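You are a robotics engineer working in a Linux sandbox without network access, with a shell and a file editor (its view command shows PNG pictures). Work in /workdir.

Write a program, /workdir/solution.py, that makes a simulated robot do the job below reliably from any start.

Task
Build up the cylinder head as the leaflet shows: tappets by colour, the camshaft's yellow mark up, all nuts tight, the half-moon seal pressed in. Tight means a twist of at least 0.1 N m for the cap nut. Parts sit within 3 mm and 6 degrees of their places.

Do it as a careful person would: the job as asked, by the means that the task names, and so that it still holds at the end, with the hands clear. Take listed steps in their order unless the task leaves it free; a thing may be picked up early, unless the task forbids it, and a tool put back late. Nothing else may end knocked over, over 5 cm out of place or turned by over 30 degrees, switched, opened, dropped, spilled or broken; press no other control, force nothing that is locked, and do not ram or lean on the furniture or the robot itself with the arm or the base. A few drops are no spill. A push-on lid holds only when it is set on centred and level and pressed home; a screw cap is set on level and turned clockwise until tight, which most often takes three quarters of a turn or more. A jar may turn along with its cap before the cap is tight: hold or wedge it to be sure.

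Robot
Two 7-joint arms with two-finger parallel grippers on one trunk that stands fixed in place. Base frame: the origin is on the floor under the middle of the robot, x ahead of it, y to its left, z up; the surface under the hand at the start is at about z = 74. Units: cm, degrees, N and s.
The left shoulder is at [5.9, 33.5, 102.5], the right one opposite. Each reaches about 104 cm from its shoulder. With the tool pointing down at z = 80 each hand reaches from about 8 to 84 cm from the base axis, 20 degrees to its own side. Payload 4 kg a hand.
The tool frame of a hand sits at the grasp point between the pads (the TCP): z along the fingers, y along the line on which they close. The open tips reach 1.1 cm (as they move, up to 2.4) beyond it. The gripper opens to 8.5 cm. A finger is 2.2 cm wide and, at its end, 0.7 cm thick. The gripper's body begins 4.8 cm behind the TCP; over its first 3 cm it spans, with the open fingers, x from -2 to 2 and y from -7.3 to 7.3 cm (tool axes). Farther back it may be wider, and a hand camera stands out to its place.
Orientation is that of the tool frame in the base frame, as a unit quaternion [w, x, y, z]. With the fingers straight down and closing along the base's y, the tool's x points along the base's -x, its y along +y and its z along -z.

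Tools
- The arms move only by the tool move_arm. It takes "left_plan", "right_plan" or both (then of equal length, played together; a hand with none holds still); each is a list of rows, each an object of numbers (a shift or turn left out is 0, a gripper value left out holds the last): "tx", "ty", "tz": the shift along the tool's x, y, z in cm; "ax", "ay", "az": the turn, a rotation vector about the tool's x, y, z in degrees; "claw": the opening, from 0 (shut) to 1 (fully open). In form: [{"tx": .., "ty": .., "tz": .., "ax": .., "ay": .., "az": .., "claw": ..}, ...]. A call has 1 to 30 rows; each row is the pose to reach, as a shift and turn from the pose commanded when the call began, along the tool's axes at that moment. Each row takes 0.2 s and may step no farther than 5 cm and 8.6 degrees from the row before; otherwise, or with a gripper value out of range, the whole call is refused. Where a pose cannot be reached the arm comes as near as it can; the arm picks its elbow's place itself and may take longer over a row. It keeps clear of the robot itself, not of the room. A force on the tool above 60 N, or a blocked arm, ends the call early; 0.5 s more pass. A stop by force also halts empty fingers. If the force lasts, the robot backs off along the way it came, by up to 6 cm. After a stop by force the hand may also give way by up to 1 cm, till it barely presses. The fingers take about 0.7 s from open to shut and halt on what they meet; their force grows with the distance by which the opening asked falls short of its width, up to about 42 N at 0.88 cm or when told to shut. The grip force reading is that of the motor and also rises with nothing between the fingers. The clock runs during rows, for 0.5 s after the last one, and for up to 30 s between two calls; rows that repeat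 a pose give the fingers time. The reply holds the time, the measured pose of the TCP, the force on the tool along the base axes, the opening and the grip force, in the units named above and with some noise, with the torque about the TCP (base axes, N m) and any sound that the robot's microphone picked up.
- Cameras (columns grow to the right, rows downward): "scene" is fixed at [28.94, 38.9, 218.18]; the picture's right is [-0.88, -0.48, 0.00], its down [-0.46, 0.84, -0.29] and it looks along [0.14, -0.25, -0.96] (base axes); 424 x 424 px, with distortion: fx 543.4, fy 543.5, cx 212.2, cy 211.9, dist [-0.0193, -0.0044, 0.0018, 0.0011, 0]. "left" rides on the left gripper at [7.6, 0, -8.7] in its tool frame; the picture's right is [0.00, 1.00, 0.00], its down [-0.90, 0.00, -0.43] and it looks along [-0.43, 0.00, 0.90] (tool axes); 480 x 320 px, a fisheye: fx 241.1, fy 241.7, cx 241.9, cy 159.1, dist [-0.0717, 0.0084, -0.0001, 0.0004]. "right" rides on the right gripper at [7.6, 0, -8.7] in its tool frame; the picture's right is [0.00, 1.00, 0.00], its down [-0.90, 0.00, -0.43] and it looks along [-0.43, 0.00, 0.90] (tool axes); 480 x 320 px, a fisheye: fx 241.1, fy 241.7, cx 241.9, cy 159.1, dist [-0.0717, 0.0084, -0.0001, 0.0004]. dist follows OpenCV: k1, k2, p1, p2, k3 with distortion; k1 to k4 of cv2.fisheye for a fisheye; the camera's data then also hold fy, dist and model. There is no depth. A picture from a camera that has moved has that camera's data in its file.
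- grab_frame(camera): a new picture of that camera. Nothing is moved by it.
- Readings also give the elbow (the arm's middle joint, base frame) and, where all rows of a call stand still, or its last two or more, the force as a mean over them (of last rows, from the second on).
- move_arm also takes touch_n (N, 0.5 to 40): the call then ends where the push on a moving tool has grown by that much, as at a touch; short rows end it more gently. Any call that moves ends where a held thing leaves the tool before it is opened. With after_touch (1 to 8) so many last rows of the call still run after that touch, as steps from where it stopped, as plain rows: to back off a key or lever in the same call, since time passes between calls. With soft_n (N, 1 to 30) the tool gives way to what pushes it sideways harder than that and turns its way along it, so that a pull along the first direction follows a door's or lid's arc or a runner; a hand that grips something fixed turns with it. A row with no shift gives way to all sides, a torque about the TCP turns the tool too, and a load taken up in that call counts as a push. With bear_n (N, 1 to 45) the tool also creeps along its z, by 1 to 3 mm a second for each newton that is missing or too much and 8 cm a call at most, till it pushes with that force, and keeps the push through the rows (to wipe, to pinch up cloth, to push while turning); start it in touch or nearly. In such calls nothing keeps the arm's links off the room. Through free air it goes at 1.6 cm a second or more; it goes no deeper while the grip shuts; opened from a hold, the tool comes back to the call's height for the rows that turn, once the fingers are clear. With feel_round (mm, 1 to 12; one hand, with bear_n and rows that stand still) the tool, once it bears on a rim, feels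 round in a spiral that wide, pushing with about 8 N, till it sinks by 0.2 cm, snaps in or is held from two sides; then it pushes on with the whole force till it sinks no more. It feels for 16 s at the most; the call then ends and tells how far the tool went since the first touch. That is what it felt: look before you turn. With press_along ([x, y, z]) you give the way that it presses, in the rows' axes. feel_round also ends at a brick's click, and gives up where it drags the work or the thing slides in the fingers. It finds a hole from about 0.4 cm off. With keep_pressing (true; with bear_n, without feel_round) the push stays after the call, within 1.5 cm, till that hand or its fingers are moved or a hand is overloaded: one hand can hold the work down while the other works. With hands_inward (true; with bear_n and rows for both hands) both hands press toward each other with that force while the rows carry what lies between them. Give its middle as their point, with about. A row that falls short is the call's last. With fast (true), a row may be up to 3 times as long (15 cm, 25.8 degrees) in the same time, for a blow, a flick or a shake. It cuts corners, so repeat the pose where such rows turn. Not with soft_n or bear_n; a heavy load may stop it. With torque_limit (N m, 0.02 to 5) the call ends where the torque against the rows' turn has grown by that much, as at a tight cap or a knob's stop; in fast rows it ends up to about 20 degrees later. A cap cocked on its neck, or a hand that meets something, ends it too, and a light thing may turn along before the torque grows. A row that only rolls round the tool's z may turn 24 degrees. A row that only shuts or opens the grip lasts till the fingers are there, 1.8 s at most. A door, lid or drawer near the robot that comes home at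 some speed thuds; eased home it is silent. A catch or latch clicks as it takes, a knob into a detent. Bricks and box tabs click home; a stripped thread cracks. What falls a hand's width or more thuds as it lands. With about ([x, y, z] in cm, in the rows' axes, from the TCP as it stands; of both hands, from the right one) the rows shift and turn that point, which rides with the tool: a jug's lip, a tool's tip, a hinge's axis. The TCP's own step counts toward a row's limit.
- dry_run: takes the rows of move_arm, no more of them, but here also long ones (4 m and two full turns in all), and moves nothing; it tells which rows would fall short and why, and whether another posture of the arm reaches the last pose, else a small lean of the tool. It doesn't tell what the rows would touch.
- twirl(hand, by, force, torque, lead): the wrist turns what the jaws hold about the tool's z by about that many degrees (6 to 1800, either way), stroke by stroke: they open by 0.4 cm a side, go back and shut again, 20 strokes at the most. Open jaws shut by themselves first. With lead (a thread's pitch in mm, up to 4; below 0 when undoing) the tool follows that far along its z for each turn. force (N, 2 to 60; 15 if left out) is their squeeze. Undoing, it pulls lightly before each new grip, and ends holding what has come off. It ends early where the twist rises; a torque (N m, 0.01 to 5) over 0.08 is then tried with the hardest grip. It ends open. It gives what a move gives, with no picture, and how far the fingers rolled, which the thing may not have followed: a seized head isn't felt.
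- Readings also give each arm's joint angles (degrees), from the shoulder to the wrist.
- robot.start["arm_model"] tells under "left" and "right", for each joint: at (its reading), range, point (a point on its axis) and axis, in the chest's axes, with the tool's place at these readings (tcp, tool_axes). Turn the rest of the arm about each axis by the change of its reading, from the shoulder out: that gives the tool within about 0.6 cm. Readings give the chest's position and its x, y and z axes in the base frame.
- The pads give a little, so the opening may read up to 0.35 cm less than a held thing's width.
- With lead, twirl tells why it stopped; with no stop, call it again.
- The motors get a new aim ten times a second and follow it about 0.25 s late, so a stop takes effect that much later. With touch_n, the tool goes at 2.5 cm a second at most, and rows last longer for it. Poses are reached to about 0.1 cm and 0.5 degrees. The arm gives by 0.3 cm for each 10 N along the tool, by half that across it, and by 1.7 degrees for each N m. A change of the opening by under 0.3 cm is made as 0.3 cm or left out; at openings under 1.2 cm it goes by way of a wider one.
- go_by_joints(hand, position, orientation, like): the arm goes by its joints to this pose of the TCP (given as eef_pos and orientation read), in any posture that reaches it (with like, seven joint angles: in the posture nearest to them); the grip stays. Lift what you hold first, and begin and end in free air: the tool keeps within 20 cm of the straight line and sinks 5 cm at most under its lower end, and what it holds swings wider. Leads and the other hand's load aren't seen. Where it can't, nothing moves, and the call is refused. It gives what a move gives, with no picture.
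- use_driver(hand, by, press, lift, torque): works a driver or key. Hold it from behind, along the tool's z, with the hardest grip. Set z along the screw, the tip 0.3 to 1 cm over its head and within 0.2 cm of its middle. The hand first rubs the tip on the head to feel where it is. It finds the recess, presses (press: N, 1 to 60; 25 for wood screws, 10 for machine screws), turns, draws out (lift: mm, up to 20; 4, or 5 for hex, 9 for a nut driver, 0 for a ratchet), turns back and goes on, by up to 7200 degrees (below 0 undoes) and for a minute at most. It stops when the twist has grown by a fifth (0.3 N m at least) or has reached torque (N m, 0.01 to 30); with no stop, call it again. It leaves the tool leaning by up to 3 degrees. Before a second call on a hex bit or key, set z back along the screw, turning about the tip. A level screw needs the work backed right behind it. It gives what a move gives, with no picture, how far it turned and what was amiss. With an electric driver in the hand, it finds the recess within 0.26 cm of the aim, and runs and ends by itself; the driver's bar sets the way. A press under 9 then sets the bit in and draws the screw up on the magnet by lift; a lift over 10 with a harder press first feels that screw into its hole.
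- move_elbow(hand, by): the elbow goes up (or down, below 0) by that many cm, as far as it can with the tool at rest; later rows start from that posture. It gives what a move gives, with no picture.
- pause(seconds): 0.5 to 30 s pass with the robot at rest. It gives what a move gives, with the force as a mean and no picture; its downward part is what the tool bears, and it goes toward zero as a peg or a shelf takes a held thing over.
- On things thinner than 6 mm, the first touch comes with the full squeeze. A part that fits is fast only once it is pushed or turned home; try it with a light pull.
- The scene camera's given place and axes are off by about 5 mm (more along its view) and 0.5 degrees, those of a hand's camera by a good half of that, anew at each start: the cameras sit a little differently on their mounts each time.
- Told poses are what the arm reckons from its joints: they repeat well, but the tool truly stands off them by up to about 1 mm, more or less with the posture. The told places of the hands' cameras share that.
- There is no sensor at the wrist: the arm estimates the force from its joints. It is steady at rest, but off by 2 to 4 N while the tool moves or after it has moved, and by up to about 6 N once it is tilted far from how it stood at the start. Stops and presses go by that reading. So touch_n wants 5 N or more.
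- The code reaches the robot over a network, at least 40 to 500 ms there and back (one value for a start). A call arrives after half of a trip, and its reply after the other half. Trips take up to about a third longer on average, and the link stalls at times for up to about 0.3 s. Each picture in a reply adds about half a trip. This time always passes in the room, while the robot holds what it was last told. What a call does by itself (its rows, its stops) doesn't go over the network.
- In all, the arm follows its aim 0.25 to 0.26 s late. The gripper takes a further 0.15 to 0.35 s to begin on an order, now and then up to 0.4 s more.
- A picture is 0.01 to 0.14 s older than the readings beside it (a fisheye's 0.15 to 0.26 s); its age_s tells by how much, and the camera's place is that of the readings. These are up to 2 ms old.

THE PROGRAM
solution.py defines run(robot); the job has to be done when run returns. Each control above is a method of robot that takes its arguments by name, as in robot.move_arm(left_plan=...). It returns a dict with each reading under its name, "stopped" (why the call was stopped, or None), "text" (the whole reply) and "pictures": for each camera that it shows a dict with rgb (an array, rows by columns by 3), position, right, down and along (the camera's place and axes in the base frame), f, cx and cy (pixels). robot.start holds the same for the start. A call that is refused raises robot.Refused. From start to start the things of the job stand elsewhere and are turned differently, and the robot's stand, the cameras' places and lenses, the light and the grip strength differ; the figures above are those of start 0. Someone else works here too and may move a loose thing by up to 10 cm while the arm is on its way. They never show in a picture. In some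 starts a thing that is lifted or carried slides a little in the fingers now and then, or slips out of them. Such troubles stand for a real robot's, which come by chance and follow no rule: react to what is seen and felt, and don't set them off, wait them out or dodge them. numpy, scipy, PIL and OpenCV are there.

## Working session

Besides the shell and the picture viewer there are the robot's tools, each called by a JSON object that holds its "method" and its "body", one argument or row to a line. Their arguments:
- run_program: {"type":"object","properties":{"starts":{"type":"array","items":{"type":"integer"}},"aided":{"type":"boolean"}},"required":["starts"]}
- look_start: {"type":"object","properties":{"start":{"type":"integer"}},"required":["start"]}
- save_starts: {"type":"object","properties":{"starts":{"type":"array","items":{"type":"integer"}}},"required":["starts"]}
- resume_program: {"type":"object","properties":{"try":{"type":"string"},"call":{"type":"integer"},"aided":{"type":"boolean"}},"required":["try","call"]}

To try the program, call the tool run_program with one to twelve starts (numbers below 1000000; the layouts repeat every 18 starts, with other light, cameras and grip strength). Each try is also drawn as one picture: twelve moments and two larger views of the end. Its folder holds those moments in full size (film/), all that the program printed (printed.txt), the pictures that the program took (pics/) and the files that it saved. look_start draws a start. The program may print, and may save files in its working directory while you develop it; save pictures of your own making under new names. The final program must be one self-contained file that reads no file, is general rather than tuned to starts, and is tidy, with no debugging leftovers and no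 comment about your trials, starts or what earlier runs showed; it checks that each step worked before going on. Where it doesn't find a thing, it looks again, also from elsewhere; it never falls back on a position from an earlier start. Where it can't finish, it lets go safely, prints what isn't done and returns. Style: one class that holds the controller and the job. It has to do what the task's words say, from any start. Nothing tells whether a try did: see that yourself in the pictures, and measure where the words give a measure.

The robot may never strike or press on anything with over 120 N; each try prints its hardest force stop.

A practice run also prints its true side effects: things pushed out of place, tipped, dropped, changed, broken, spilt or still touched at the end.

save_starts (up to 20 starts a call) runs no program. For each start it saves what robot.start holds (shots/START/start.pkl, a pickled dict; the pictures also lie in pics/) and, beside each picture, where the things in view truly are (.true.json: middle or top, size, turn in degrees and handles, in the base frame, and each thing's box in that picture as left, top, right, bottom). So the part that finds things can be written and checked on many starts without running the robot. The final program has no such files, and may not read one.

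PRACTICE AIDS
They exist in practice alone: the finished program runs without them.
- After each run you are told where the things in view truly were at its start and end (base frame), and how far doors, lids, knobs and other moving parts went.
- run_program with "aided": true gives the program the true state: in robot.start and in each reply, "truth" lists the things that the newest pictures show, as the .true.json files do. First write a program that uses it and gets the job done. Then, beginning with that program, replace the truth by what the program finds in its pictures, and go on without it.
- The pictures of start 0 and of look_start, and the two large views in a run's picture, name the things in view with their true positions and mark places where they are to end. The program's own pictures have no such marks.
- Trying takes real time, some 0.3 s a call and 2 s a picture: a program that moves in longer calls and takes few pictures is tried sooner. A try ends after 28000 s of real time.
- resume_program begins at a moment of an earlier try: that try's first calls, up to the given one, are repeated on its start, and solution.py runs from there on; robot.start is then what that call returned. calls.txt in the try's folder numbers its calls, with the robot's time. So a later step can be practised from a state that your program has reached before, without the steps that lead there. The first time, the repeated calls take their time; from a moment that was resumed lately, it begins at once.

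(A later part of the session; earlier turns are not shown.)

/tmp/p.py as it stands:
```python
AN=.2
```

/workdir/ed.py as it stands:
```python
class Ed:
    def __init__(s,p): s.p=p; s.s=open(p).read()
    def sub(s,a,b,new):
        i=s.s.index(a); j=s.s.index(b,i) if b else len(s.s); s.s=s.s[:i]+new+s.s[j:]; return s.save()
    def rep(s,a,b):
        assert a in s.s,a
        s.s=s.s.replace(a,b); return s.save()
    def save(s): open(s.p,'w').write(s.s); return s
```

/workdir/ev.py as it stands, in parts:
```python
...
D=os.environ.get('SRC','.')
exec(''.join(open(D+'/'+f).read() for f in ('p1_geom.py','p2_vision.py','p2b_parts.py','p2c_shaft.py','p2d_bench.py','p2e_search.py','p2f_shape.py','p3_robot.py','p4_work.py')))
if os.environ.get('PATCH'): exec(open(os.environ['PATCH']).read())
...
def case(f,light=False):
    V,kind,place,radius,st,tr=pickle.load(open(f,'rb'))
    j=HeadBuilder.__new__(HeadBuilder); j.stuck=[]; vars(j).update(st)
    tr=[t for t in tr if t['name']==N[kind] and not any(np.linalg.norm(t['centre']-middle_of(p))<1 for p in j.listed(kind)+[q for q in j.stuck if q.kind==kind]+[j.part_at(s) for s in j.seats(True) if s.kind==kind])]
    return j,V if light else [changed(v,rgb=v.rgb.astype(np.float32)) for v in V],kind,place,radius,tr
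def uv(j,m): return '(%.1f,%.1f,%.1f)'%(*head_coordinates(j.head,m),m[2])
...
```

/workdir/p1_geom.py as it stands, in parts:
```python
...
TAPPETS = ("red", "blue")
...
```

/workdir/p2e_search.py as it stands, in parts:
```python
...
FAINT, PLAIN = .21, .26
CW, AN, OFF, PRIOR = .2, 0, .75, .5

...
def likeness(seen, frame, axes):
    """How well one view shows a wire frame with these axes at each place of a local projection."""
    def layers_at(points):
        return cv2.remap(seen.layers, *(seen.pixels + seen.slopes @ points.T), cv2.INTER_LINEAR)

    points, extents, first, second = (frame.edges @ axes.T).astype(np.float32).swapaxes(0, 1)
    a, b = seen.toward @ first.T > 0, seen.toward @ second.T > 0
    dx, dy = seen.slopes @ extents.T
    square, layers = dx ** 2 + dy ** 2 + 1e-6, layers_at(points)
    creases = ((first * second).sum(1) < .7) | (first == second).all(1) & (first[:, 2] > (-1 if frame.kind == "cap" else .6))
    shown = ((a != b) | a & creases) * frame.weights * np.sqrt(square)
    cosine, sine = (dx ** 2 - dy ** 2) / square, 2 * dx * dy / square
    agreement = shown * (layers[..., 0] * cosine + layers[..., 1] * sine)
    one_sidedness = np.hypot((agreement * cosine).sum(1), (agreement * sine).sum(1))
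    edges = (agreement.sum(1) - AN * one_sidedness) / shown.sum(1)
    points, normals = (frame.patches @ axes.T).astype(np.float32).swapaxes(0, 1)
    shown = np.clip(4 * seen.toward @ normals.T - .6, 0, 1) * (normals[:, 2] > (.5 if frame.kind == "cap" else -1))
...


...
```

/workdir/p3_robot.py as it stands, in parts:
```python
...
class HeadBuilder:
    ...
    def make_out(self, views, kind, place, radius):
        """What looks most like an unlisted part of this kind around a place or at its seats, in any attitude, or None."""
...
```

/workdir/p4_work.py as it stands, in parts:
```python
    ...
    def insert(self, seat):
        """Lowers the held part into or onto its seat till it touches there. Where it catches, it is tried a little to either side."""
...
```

```bash
cd /workdir && cat > /tmp/t.py <<'E'
import sys; sys.path.insert(0,'/workdir')
from ev import *
import ev
j,V,kind,place,radius,tr=case('cases/021_start2_00587_red.pkl')
oc=ev.climb
def c(maps,frame,middle,axes,steps,*a):
    r=oc(maps,frame,middle,axes,steps,*a)
    if len(steps)>1: print(len(maps),uv(j,middle),uv(j,r.middle),'%.2f'%r.score,end=' | ')
    return r
ev.climb=c
j.make_out(V,kind,place,radius); print()
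E
SRC=old/v4 python3 /tmp/t.py; python3 /tmp/t.py
```

```text
6 (11.3,-4.2,83.1) (11.2,-4.1,83.1) 0.26 | 6 (11.1,-4.1,82.9) (11.1,-4.2,82.8) 0.19 | 2 (-6.9,7.6,73.9) (-6.7,7.8,74.0) 0.21 | 2 (-3.4,7.7,75.3) (-2.9,7.8,75.8) 0.20 | 2 (-3.0,7.7,75.7) (-2.9,7.6,75.6) 0.18 | 2 (3.0,7.7,76.9) (3.0,7.8,76.9) 0.18 | 2 (-1.0,7.8,76.9) (-1.2,7.9,76.3) 0.18 | 2 (0.8,7.8,76.3) (0.6,7.8,76.2) 0.18 | 6 (6.2,-0.0,80.6) (6.3,-0.0,80.6) 0.27 | 2 (2.0,7.8,75.5) (2.1,7.8,75.6) 0.20 | 2 (5.6,7.7,76.9) (6.0,7.7,76.6) 0.19 | 2 (0.6,7.8,76.3) (1.2,7.9,76.4) 0.19 | 
2 (2.4,7.7,75.5) (2.2,7.7,75.2) 0.29 | 2 (2.4,7.7,75.5) (2.2,7.7,75.2) 0.29 | 2 (5.8,7.7,75.3) (6.1,7.8,75.4) 0.31 | 2 (5.8,7.7,75.3) (6.1,7.8,75.4) 0.31 | 6 (11.1,-4.1,82.9) (11.1,-4.2,82.8) 0.19 | 2 (1.6,7.7,74.9) (1.4,7.7,75.0) 0.30 | 2 (1.6,7.7,74.9) (1.4,7.7,75.0) 0.30 | 2 (4.4,7.7,75.9) (4.6,7.8,76.3) 0.28 | 2 (4.4,7.7,75.9) (4.6,7.8,76.3) 0.28 | 2 (7.1,7.7,75.5) (6.8,7.8,75.3) 0.30 | 2 (7.1,7.7,75.5) (6.8,7.8,75.3) 0.30 | 2 (-3.2,7.7,75.7) (-3.5,7.8,76.0) 0.24 | 
```

```bash
cd /workdir && python3 - <<'E'
from ed import Ed
s=Ed('p2e_search.py')
s.sub('    creases = ((first','    shown = ((a != b)','''    marks = (first == second).all(1) & (frame.kind in RIMS)
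    gleams = (first[:, 2] > .6) & (frame.kind in TAPPETS)
    creases = ((first * second).sum(1) < .7) | marks | gleams
''')
s.rep('CW, AN, OFF, PRIOR = .2, 0, .75, .5','CW, AN, OFF, PRIOR, RIMS = .2, 0, .75, .5, ("cap",)')
E
for v in 'AN=0' 'AN=.3' ; do echo $v | tee /tmp/p.py; PATCH=/tmp/p.py OMP_NUM_THREADS=1 timeout 570 python3 ev.py in,out,none,far red blue 2>&1 | cut -c1-300; done
```

```text
AN=0
BAD 021s9_398_red (33.0,-3.5,76.4)t107 d7 T0.00 e0.0 F0.22(33.3,-3.1,76.5)t143 6s
ok 106 of 107 t4 26 27 27 29 29 30 31 32 32 32 32 32 32 32 34 34 34 34 34 35 35 35 35 35 35 35 35 35 35 36 36 36 36 36 36 37 37 37 37 38 39 40 40 43 43 43 44 45 45 45  | false 31 28 28 26 26 23 23 23 23 22 | margin 4 5 5 7 7 7 8 8 9 10
AN=.3
BAD 021s9_398_red (33.0,-3.5,76.4)t107 d7 T0.00 e0.0 F0.20(33.2,-3.2,76.5)t146 6s
ok 106 of 107 t4 22 22 23 26 26 26 27 27 27 28 28 29 29 30 30 30 31 31 31 31 31 31 31 32 32 32 32 32 32 32 32 33 33 33 34 34 34 35 35 35 36 39 39 42 42 42 42 43 44 45  | false 31 27 26 25 23 22 22 21 21 21 | margin 3 3 4 5 5 5 7 7 8 8
```

```bash
cd /workdir && SRC=old/v4 OMP_NUM_THREADS=1 timeout 570 python3 ev.py in,out,none,far nut seal | cut -c1-300; for v in 'AN=0' 'RIMS=("nut",)' ; do echo $v | tee /tmp/p.py; PATCH=/tmp/p.py OMP_NUM_THREADS=1 timeout 570 python3 ev.py in,out,none,far nut seal 2>&1 | cut -c1-300; done
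```

```text
BAD 016s10_01661_seal  T0.00 e0.0 F0.59(-21.7,-0.8,74.8)t89 3s
BAD 021s1_01540_nut (-20.3,-3.7,74.7)t0 d5 T0.41 e0.1 F0.41(-20.4,-3.6,74.7)t180 3s
BAD 021s2_01492_nut (-14.6,-0.2,83.6)t35 d6 T0.00 e0.0 F0.12(-14.6,-0.2,82.9)t180 3s
BAD 021s2_01499_nut  T0.00 e0.0 F0.40(74.0,34.6,74.9)t89 1s
BAD 021s7_02409_seal  T0.00 e0.0 F0.27(-15.9,-0.2,86.8)t158 3s
BAD 021s8_01627_nut (-10.9,-2.7,82.5)t0 d5 T0.14 e0.1 F0.11(-10.8,-2.8,82.5)t180 3s
ok 51 of 57 t3 14 41 21 29 29 30 33 33 33 34 36 37 37 37 38 38 38 38 39 39 39 39 39 39 40 41 42 42 42 43 43 43 43 43 44 44 44 44 44 44 45 45 46 46 46 46 46 46 | false 58 39 27 18 17 16 10 7 7 7 | margin 0 0 1 3 3 3 3 4 4 4
AN=0
BAD 016s10_01661_seal  T0.00 e0.0 F0.58(-21.7,-0.8,74.8)t89 3s
BAD 021s1_01540_nut (-20.3,-3.7,74.7)t0 d5 T0.41 e0.1 F0.41(-20.4,-3.6,74.7)t180 5s
BAD 021s2_01499_nut  T0.00 e0.0 F0.40(74.0,34.6,74.9)t89 1s
BAD 021s7_02409_seal  T0.00 e0.0 F0.45(-15.9,-0.2,87.0)t61 16s
ok 53 of 57 t5 41 30 33 33 34 35 36 36 36 36 36 37 37 37 38 38 38 39 39 39 39 39 39 39 40 40 41 41 42 42 42 43 43 43 44 44 44 44 44 44 45 45 45 46 46 46 46 46 46 | false 58 44 39 17 13 12 9 9 8 7 | margin 0 0 1 3 3 4 4 4 4 4
RIMS=("nut",)
BAD 016s10_01661_seal  T0.00 e0.0 F0.58(-21.7,-0.8,74.8)t89 3s
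BAD 021s1_01540_nut (-20.3,-3.7,74.7)t0 d5 T0.43 e0.1 F0.44(-20.4,-3.5,74.7)t180 4s
BAD 021s2_01499_nut  T0.00 e0.0 F0.42(74.0,34.6,75.1)t122 1s
BAD 021s7_02409_seal  T0.00 e0.0 F0.45(-15.9,-0.2,87.0)t61 21s
ok 53 of 57 t5 43 31 32 33 34 35 36 36 37 38 38 38 38 39 39 39 40 41 41 41 41 41 41 41 42 42 42 42 42 43 43 43 43 44 44 44 45 45 45 46 47 47 47 47 47 48 49 49 49 | false 58 44 42 18 13 12 10 9 9 8 | margin 0 1 2 2 3 3 3 3 4 4
```

```bash
cd /workdir && sed -i 's/021_start2_00587_red/021_start9_00398_red/' /tmp/t.py && SRC=old/v4 python3 /tmp/t.py | cut -c1-200; python3 /tmp/t.py | cut -c1-200;  V=1 OMP_NUM_THREADS=1 timeout 570 python3 ev.py in,out,none red blue 2>&1 | grep 'F0\.\(2[4-9]\|[3-5].\)(-\?[0-9]*\.[0-9],-\?[0-9]*\.[0-9],\(79\|8\)' | cut -c1-130
```

```text
6 (32.9,-3.4,75.7) (32.8,-3.5,75.8) 0.19 | 2 (5.6,-0.1,81.2) (5.4,-0.2,81.2) 0.20 | 5 (17.5,-2.1,74.7) (17.5,-2.2,74.8) 0.16 | 2 (10.8,0.1,81.9) (11.3,0.1,82.4) 0.16 | 6 (17.2,3.0,74.7) (17.3,2.7,74.8
5 (32.7,-3.4,75.9) (32.8,-3.5,75.8) 0.19 | 2 (10.8,0.1,81.9) (10.9,0.1,82.0) 0.16 | 5 (17.5,-2.1,74.7) (17.5,-2.2,74.8) 0.16 | 6 (17.2,3.0,74.7) (17.3,2.7,74.8) 0.14 | 2 (11.0,0.1,82.1) (10.8,0.1,82.1
ok  016s13_287_blue  T0.00 e0.0 F0.24(6.6,-0.1,80.9)t155 8s
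ok  016s13_920_red  T0.00 e0.0 F0.24(2.5,0.2,81.0)t149 8s
ok  021s17_679_blue (12.6,4.0,83.1)t180 d10 T0.33 e0.0 F0.24(2.4,0.2,80.9)t151 9s
ok  021s1_162_red (17.8,-2.8,75.3)t0 d7 T0.46 e0.2 F0.28(-2.6,0.2,80.9)t163 4s
ok  021s1_614_blue (21.0,11.0,75.3)t180 d0 T0.46 e0.1 F0.27(11.4,0.0,81.5)t162 2s
ok  021s1_645_blue (19.2,1.6,75.3)t180 d9 T0.41 e0.2 F0.27(11.5,-0.1,81.6)t164 2s
ok  021s29_179_red (17.6,-7.5,75.3)t0 d8 T0.52 e0.1 F0.32(-2.6,0.2,80.8)t161 4s
ok  022s7_212_red (-2.6,0.3,82.5)t33 d0 T0.44 e0.0 F0.29(6.1,0.4,82.2)t150 8s
```

```bash
cd /workdir && ls && wc -l p*.py dev.py && cat build.sh && cat dev.py
```

```text
a.py
brief.sh
build.sh
cases
cases.idx
cases.py
cl.sh
crop.py
cs.sh
cv.py
dev.py
dl.sh
ds.py
e.py
ed.py
ev.py
fp.py
geo.py
lg.sh
lib.py
mont.py
mp.py
o1
o2
old
orc.py
p1_geom.py
p2_vision.py
p2b_parts.py
p2c_shaft.py
p2d_bench.py
p2e_search.py
p2f_shape.py
p3_robot.py
p4_work.py
pics
rank.py
rings.py
runs
shots
slips.py
solution.py
st.py
start0
states
t1.py
t10.py
t11.py
t12.py
t13.py
t14.py
t15.py
t2.py
t3.py
t4.py
t5.py
t6.py
t7.py
t8.py
t9.py
tapeio.py
tp.py
truth.py
v
x_cam.py
x_drag.py
x_drop.py
x_seal.py
x_topple.py
   253 p1_geom.py
   135 p2_vision.py
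   140 p2b_parts.py
    58 p2c_shaft.py
   214 p2d_bench.py
   181 p2e_search.py
    89 p2f_shape.py
   566 p3_robot.py
   397 p4_work.py
    73 dev.py
  2106 total
#!/bin/bash
# build.sh TWIRL [tape upto]     (MAIN=file.py : dev experiment defining main(j))
cd /workdir
cat p1_geom.py p2_vision.py p2b_parts.py p2c_shaft.py p2d_bench.py p2e_search.py p2f_shape.py p3_robot.py p4_work.py dev.py $MAIN > solution.py
echo "TWIRL = ${1:-1200}" >> solution.py
M=None; [ -n "$MAIN" ] && M=main
if [ -n "$2" ]; then echo "def run(robot): dev_run(robot, load_tape('$2'), $3, main=$M)" >> solution.py
else echo "def run(robot): dev_run(robot, main=$M)" >> solution.py; fi
python3 -c "import ast;ast.parse(open('solution.py').read())"


# ======== dev only
import pickle, time, os, functools, traceback
LOG = None; SHOW = 3; GATE = False; BUDGET = 6000
def log(*a): print(*a, file=LOG, flush=True)
def note(*a): log('      #%d' % len(PX.log), *[fmt(x) for x in a])
class Proxy:
    def __init__(s, robot, tape=None, upto=None):
        s.r = robot; s.log = []; s.tape = tape; s.upto = upto; s.t0 = time.time()
        s.start = tape[0] if tape else robot.start
        s.log.append(dict(s.start)); s.Refused = getattr(robot, 'Refused', RuntimeError); s.t = 0
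    def __getattr__(s, name):
        def call(**kw):
            n = len(s.log)
            if s.tape and n <= s.upto:
                if n >= len(s.tape): raise EOFError('tape end')
                nm, k, out = s.tape[n]
                if nm != name: raise EOFError('tape diverged at %d: %s vs %s' % (n, nm, name))
            else:
                if time.time() - s.t0 > BUDGET: raise TimeoutError('budget')
                out = getattr(s.r, name)(**kw)
                out = {k: ({c: dict(p) for c, p in v.items()} if k == 'pictures' else v) for k, v in out.items()}
            s.log.append((name, kw, out)); s.t = out.get('t', s.t)
            st = out.get('stopped') or ''
            if (st and 'as much as was asked' not in st) or out.get('heard'): log('   !! call', n, name, st[:200], '| heard', out.get('heard'))
            extra = [l for l in out.get('text', '').split('\n') if l and not l.startswith(('left', 'right', 'chest', 't:', 'stopped', 'heard'))]
            if extra and name not in ('grab_frame', 'move_elbow'): log('   .. call', n, name, [e[:200] for e in extra])
            return out
        return call
    def dump(s):
        for k in range(0, len(s.log), 150): pickle.dump(s.log[k:k + 150], open('tape%02d.pkl' % (k // 150), 'wb'))
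def load_tape(run):
    import glob
    return [x for f in sorted(glob.glob(f'/workdir/runs/{run}/tape*.pkl')) for x in pickle.load(open(f, 'rb'))]
def fmt(x):
    if isinstance(x, np.ndarray): return str(np.round(x.astype(float), 2).tolist()).replace(', ', ',') if x.size <= 6 else 'arr'
    if isinstance(x, (float, np.floating)): return round(float(x), 2)
    if isinstance(x, Record):
        d = vars(x)
        if 'rgb' in d: return 'view'
        if 'entry' in d: return x.name
        if 'release' in d: return 'grip(%d,w%.1f,c%.2f)%s' % (bearing(x.axes[:, 0]), x.width, x.cost, '>%d'%x.release if x.release else '')
        return '{' + ' '.join('%s' % fmt(v) if k in ('kind', 'point', 'hand', 'part', 'grip') else '%s=%s' % (k, fmt(v)) for k, v in d.items() if k not in ('points', 'axes', 'failed', 'examined') and not (k in ('pitch', 'roll') and 'kind' in d and v == 0)) + '}'
    if isinstance(x, (list, tuple)): return '[' + ','.join(str(fmt(v)) for v in x) + ']' if len(x) <= 7 else 'list%d' % len(x)
    return x
PX = None
def traced(f, name, skip, args=True):
    @functools.wraps(f)
    def g(*a, **k):
        n = len(PX.log)
        try: r = f(*a, **k)
        except Exception as e:
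            log('[%d-%d t%d] %s %s RAISED %r' % (n, len(PX.log) - 1, PX.t, name, fmt(a[skip:]), e)); raise
        log(('[%d-%d t%d] %s %s -> %s' % (n, len(PX.log) - 1, PX.t, name, fmt(a[skip:]) if args else '', fmt(r)))[:330]); return r
    return g
def trace(methods, funcs=''):
    for m in methods.split(): setattr(HeadBuilder, m, traced(getattr(HeadBuilder, m), m, 1))
    for m in funcs.split(): globals()[m] = traced(globals()[m], m, 9)
def dev_run(robot, tape=None, upto=None, main=None):
    global PX, LOG
    LOG = open('log.txt', 'w')
    PX = Proxy(robot, tape, upto)
    trace('approach pick choose_spot fit examine_shaft', 'fit_mount')
    old = HeadBuilder.list_parts
    def lp(s, v, k):
        old(s, v, k); log('parts', ' '.join(fmt(p) for p in s.loose)); log('hints', ' '.join(fmt(p) for p in s.hints))
    HeadBuilder.list_parts = lp
    j = HeadBuilder(PX)
    try: (main or HeadBuilder.build)(j)
    except Exception: log(traceback.format_exc()); print(traceback.format_exc()[-400:])
    finally:
        PX.dump(); log('real', time.time() - PX.t0, 'sim', PX.t)
```

```bash
cd /workdir && cat p2e_search.py
```

```text
# ---------------------------------------------------------------- parts that have been dropped or moved

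# Scores of a wire frame from which a part may be there, and from which it surely is.
FAINT, PLAIN = .21, .26
CW, AN, OFF, PRIOR, RIMS = .2, 0, .75, .5, ("cap",)


def arc(radius, count, start=0., end=360., middle=0.):
    return [middle * unit(0) + radius * unit(a) for a in np.linspace(start, end, count, endpoint=abs(end - start) < 360)]


def prism(corners, low, high, solid=True):
    """A prism's edges in short pieces: middle, extent and the normals of the two faces. Without `solid`, a hole's rims."""
    corners = np.array(corners, float)
    sides = np.roll(corners, -1, axis=0) - corners
    normals = np.cross(sides, UP) / np.linalg.norm(sides, axis=1, keepdims=True)
    edges = [(corner + z * UP, side, normal if solid else face, face)
             for corner, side, normal in zip(corners, sides, normals) for z, face in ((low, -UP), (high, UP))]
    if solid:
        edges += [(corner + low * UP, (high - low) * UP, a, b) for corner, a, b in zip(corners, normals, np.roll(normals, 1, axis=0))]
    pieces = []
    for start, extent, a, b in edges:
        count = int(np.linalg.norm(extent) / 1.1) + 1
        pieces += [(start + (k + .5) / count * extent, extent / count, a, b) for k in range(count)]
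    return np.array(pieces)


def wire_frame(kind):
    """A small part's edges about its middle, and the places and normals of patches that show its colour or bare steel."""
    length, width, height = np.array(SIZE[kind]) / 2
    upright = turn([90, 0, 0]).T
    patches, bare = [(.45 * unit(a), normal) for a in (0, 120, 240) for normal in np.r_[np.eye(3), -np.eye(3)]], []
    if kind == "cap":
        side = [(length, 0, 0), (length, 2 * height, 0), (-length, 2 * height, 0), (-length, 0, 0)] + arc(SHAFT_RADIUS, 7, 180, 0)
        edges = [prism(np.array(side) - [0, height, 0], -width, width) @ upright]
        edges += [prism(arc(HOLE_RADIUS[kind], 6, middle=x), -height, height, False) for x in (-STUD_V, STUD_V)]
        faces = (height * UP, -height * UP, width * unit(90), width * unit(270))
        edges += [[(x * unit(0) + face + k * np.cross(unit(0), face), np.cross(unit(0), face), face, face)
                   for x, face, k in product((-CAP_SEAM, CAP_SEAM), faces, (-.5, .5))]]
        patches = [(x * unit(0) + .15 * unit(a) + face, face) for x, a, face in product((-STUD_V, STUD_V), (0, 120, 240), faces[:2])]
    elif kind == "seal":
        edges = [prism(np.array(arc(length, 9, 180, 360)) + [0, height, 0], -width, width) @ upright]
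    elif kind == "nut":
        body, flange = prism(arc(.8, 6), .2 - height, height), prism(arc(length, 12), -height, .2 - height)
        edges = [body[body[:, 3, 2] > -.5], flange[flange[:, 3, 2] < .5], prism(arc(HOLE_RADIUS[kind], 6), -height, height, False)]
    else:
        edges = [prism(arc(length + .02, 14), -height, height), prism(arc(DISC_RADIUS[kind] + .04, 8), -height, height, False)[1::2]]
        patches, bare = ([(.6 * unit(a) + height * face, face) for a in range(0, 360, 60)] for face in (UP, -UP))
    edges = np.concatenate(edges)
    lengthwise = np.abs(edges[:, 1, 0]) > .7
    return Record(kind=kind, edges=edges, weights=np.where(lengthwise & (kind == "cap"), .3, 1.).astype(np.float32),
                  patches=np.array(patches + bare), bare=np.arange(len(patches + bare)) >= len(patches))


def edge_map(view, kind, blur):
    """For each pixel: its edge's direction as cosine and sine of twice the angle, whether it has the part's colour, and whether none."""
    picture, light = np.log(view.rgb.clip(0) + 25), strength(view.rgb, "light")
    dx, dy = (gaussian_filter(picture, (.8, .8, 0), order) for order in ((0, 1, 0), (1, 0, 0)))
    scale = cv2.dilate((dx ** 2 + dy ** 2).sum(2), np.ones((3, 3))) + .003
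    grey = np.ptp(view.rgb, axis=2) < .22 * light + 5
    if kind in ("cap", "camshaft"):
        own = light < .7 * cv2.morphologyEx(light, cv2.MORPH_CLOSE, cv2.getStructuringElement(cv2.MORPH_ELLIPSE, (15, 15)))
    else:
        own = colour_mask(view.rgb * 1.5, {"nut": "brass", "seal": "orange"}.get(kind, kind))
    layers = [(dy ** 2 - dx ** 2).sum(2) / scale, -2 * (dx * dy).sum(2) / scale, own, grey]
    return changed(view, layers=gaussian_filter(np.dstack(layers).astype(np.float32), (blur, blur, 0)))


def local_projection(view, places):
    """How a view shows the space close around each of these places."""
    pixels = project(view, places)
    slopes = np.stack([project(view, places + step) - project(view, places - step) for step in np.eye(3) / 2], -1)
    toward = (view.place - places) / np.linalg.norm(view.place - places, axis=1, keepdims=True)
    return Record(layers=view.layers, pixels=pixels.T[..., None].astype(np.float32),
                  slopes=slopes.swapaxes(0, 1).astype(np.float32), toward=toward.astype(np.float32))


def likeness(seen, frame, axes):
    """How well one view shows a wire frame with these axes at each place of a local projection."""
    def layers_at(points):
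        return cv2.remap(seen.layers, *(seen.pixels + seen.slopes @ points.T), cv2.INTER_LINEAR)

    points, extents, first, second = (frame.edges @ axes.T).astype(np.float32).swapaxes(0, 1)
    a, b = seen.toward @ first.T > 0, seen.toward @ second.T > 0
    dx, dy = seen.slopes @ extents.T
    square, layers = dx ** 2 + dy ** 2 + 1e-6, layers_at(points)
    marks = (first == second).all(1) & (frame.kind in RIMS)
    gleams = (first[:, 2] > .6) & (frame.kind in TAPPETS)
    creases = ((first * second).sum(1) < .7) | marks | gleams
    shown = ((a != b) | a & creases) * frame.weights * np.sqrt(square)
    cosine, sine = (dx ** 2 - dy ** 2) / square, 2 * dx * dy / square
    agreement = shown * (layers[..., 0] * cosine + layers[..., 1] * sine)
    one_sidedness = np.hypot((agreement * cosine).sum(1), (agreement * sine).sum(1))
    edges = (agreement.sum(1) - AN * one_sidedness) / shown.sum(1)
    points, normals = (frame.patches @ axes.T).astype(np.float32).swapaxes(0, 1)
    shown = np.clip(4 * seen.toward @ normals.T - .6, 0, 1) * (normals[:, 2] > (.5 if frame.kind == "cap" else -1))
    colours = layers_at(points)[:, np.arange(len(points)), 2 + frame.bare] - np.where(frame.bare, 1, OFF if frame.kind in TAPPETS + ("cap",) else .75)
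    return edges + (CW if frame.kind == "cap" else .3) * (shown * colours).sum(1) / np.maximum(shown.sum(1), 4)


def resting_attitudes(kind):
    """Yaw and roll of the ways in which a part can rest, but for those that look alike."""
    if kind == "cap":
        return list(product(range(0, 180, 6), (0,)))
    upright = {"nut": (0, 20, 40), "seal": range(0, 180, 15)}.get(kind, (0,))
    return list(product(upright, (0, 180))) + list(product(range(0, 360, 15), (90,)))


def propped_attitudes(kind):
    """Yaw, roll and pitch of the ways in which a part can lean on something, but for those that look alike."""
    if kind == "cap":
        return list(product(range(0, 180, 9), (0, 30, 60), range(-45, 46, 9)))
    if kind == "seal":
        return list(product(range(0, 180, 20), range(0, 360, 30), range(-60, 61, 30)))
    return list(product(range(0, 360, 24), (25, 55, 125, 155)))


def climb(maps, frame, middle, axes, steps, tilts=True):
    """Shifts and turns a wire frame in ever smaller steps till the views show it best."""
    nudges = np.array(list(product((0, -1, 1), repeat=3)))
    turns = [0 * UP, UP, -UP] + [unit(a) for a in range(0, 360 * tilts, 90)]
    size = np.linalg.norm(frame.edges[:, 0], axis=1).mean()
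    for step in steps:
        for _ in range(8):
            seen = [local_projection(view, middle + step * nudges) for view in maps]
            options = [turn(np.degrees(step / size) * way) @ axes for way in turns]
            scores = np.array([sum(likeness(s, frame, option) for s in seen) / (len(seen) + PRIOR) for option in options])
            i, j = np.unravel_index(scores.argmax(), scores.shape)
            axes, middle = options[i], middle + step * nudges[j]
            if i == j == 0:
                break
    return Record(middle=middle, axes=axes, score=float(scores.max()))


def posed(kind, fit):
    """The part in a fitted pose. A slight slant is taken for an error of the fit, and so is a slight height over the bench."""
    along, _, top = fit.axes.T
    if kind not in ("cap", "seal") and abs(top[2]) < np.cos(np.radians(15)):
        along = unit(bearing(top) + 90)
    part = new_part(kind, np.zeros(3), bearing(along), pitch=np.degrees(np.arcsin(along[2])))
    _, across, upward = part_axes(part).T
    roll = np.degrees(np.arctan2(-top @ across, top @ upward))
    part.roll = roll if abs(wrap(roll, 90)) > (22 if kind == "nut" else 15) else 90 * round(roll / 90)
    propped = kind == "cap" and min(abs(fit.middle[2] - SIZE[kind][2] / 2 - level) for level in (TABLE_Z, FLOOR_Z)) > .25
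    part.pitch = part.pitch if abs(part.pitch) > (5 if propped else 18) else 0.
    part.point = fit.middle - middle_of(part)
    for level in (TABLE_Z, FLOOR_Z):
        gap = fit.middle[2] - extent(part)[2] / 2 - level
        part.point[2] -= gap if abs(gap) < .35 else 0
    return changed(part, examined=True, score=fit.score)


def fit_wire_frame(views, kind, places, visible, propped):
    """The likeliest poses of a part with its middle near one of the places, best first; `visible` tells which view shows which."""
    frame = wire_frame(kind)
    rough, fine = ([edge_map(view, kind, blur) for view in views] for blur in (2., .5))
    attitudes = [part_axes(new_part(kind, None, *attitude)) for attitude in (propped_attitudes if propped else resting_attitudes)(kind)]
    scores = np.zeros((len(attitudes), len(places)))
    for view, shown in zip(rough, visible):
        for chunk in np.array_split(np.flatnonzero(shown), shown.sum() // 2000 + 1) if shown.any() else ():
            seen = local_projection(view, places[chunk])
            scores[:, chunk] += [likeness(seen, frame, axes) + .2 for axes in attitudes]
    scores /= visible.sum(0) + PRIOR
    fits = []
    for _ in range(12 if len(places) else 0):
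        i, j = np.unravel_index(scores.argmax(), scores.shape)
        alike = [axes[:, 2] @ attitudes[i][:, 2] > .8 for axes in attitudes]
        scores[np.ix_(alike, np.linalg.norm(places - places[j], axis=1) < 1.5)] = -1
        shown = np.flatnonzero(visible[:, j])
        for roll in (0, 90, 180, 270) if kind == "cap" else (0,):
            fit = climb([rough[k] for k in shown], frame, places[j], attitudes[i] @ turn([roll, 0, 0]), (.2,), propped)
            fits.append(posed(kind, climb([fine[k] for k in shown], frame, fit.middle, fit.axes, (.16, .08, .04))))
    return sorted(fits, key=lambda fit: -fit.score)


def how_plain(view, part):
    """How well a view shows a small part within a quarter of a centimetre of its pose."""
    places = middle_of(part) + [(x, y, 0) for x, y in product(np.linspace(-.24, .24, 13), repeat=2)]
    return float(likeness(local_projection(edge_map(view, part.kind, .8), places), wire_frame(part.kind), part_axes(part)).max())
```

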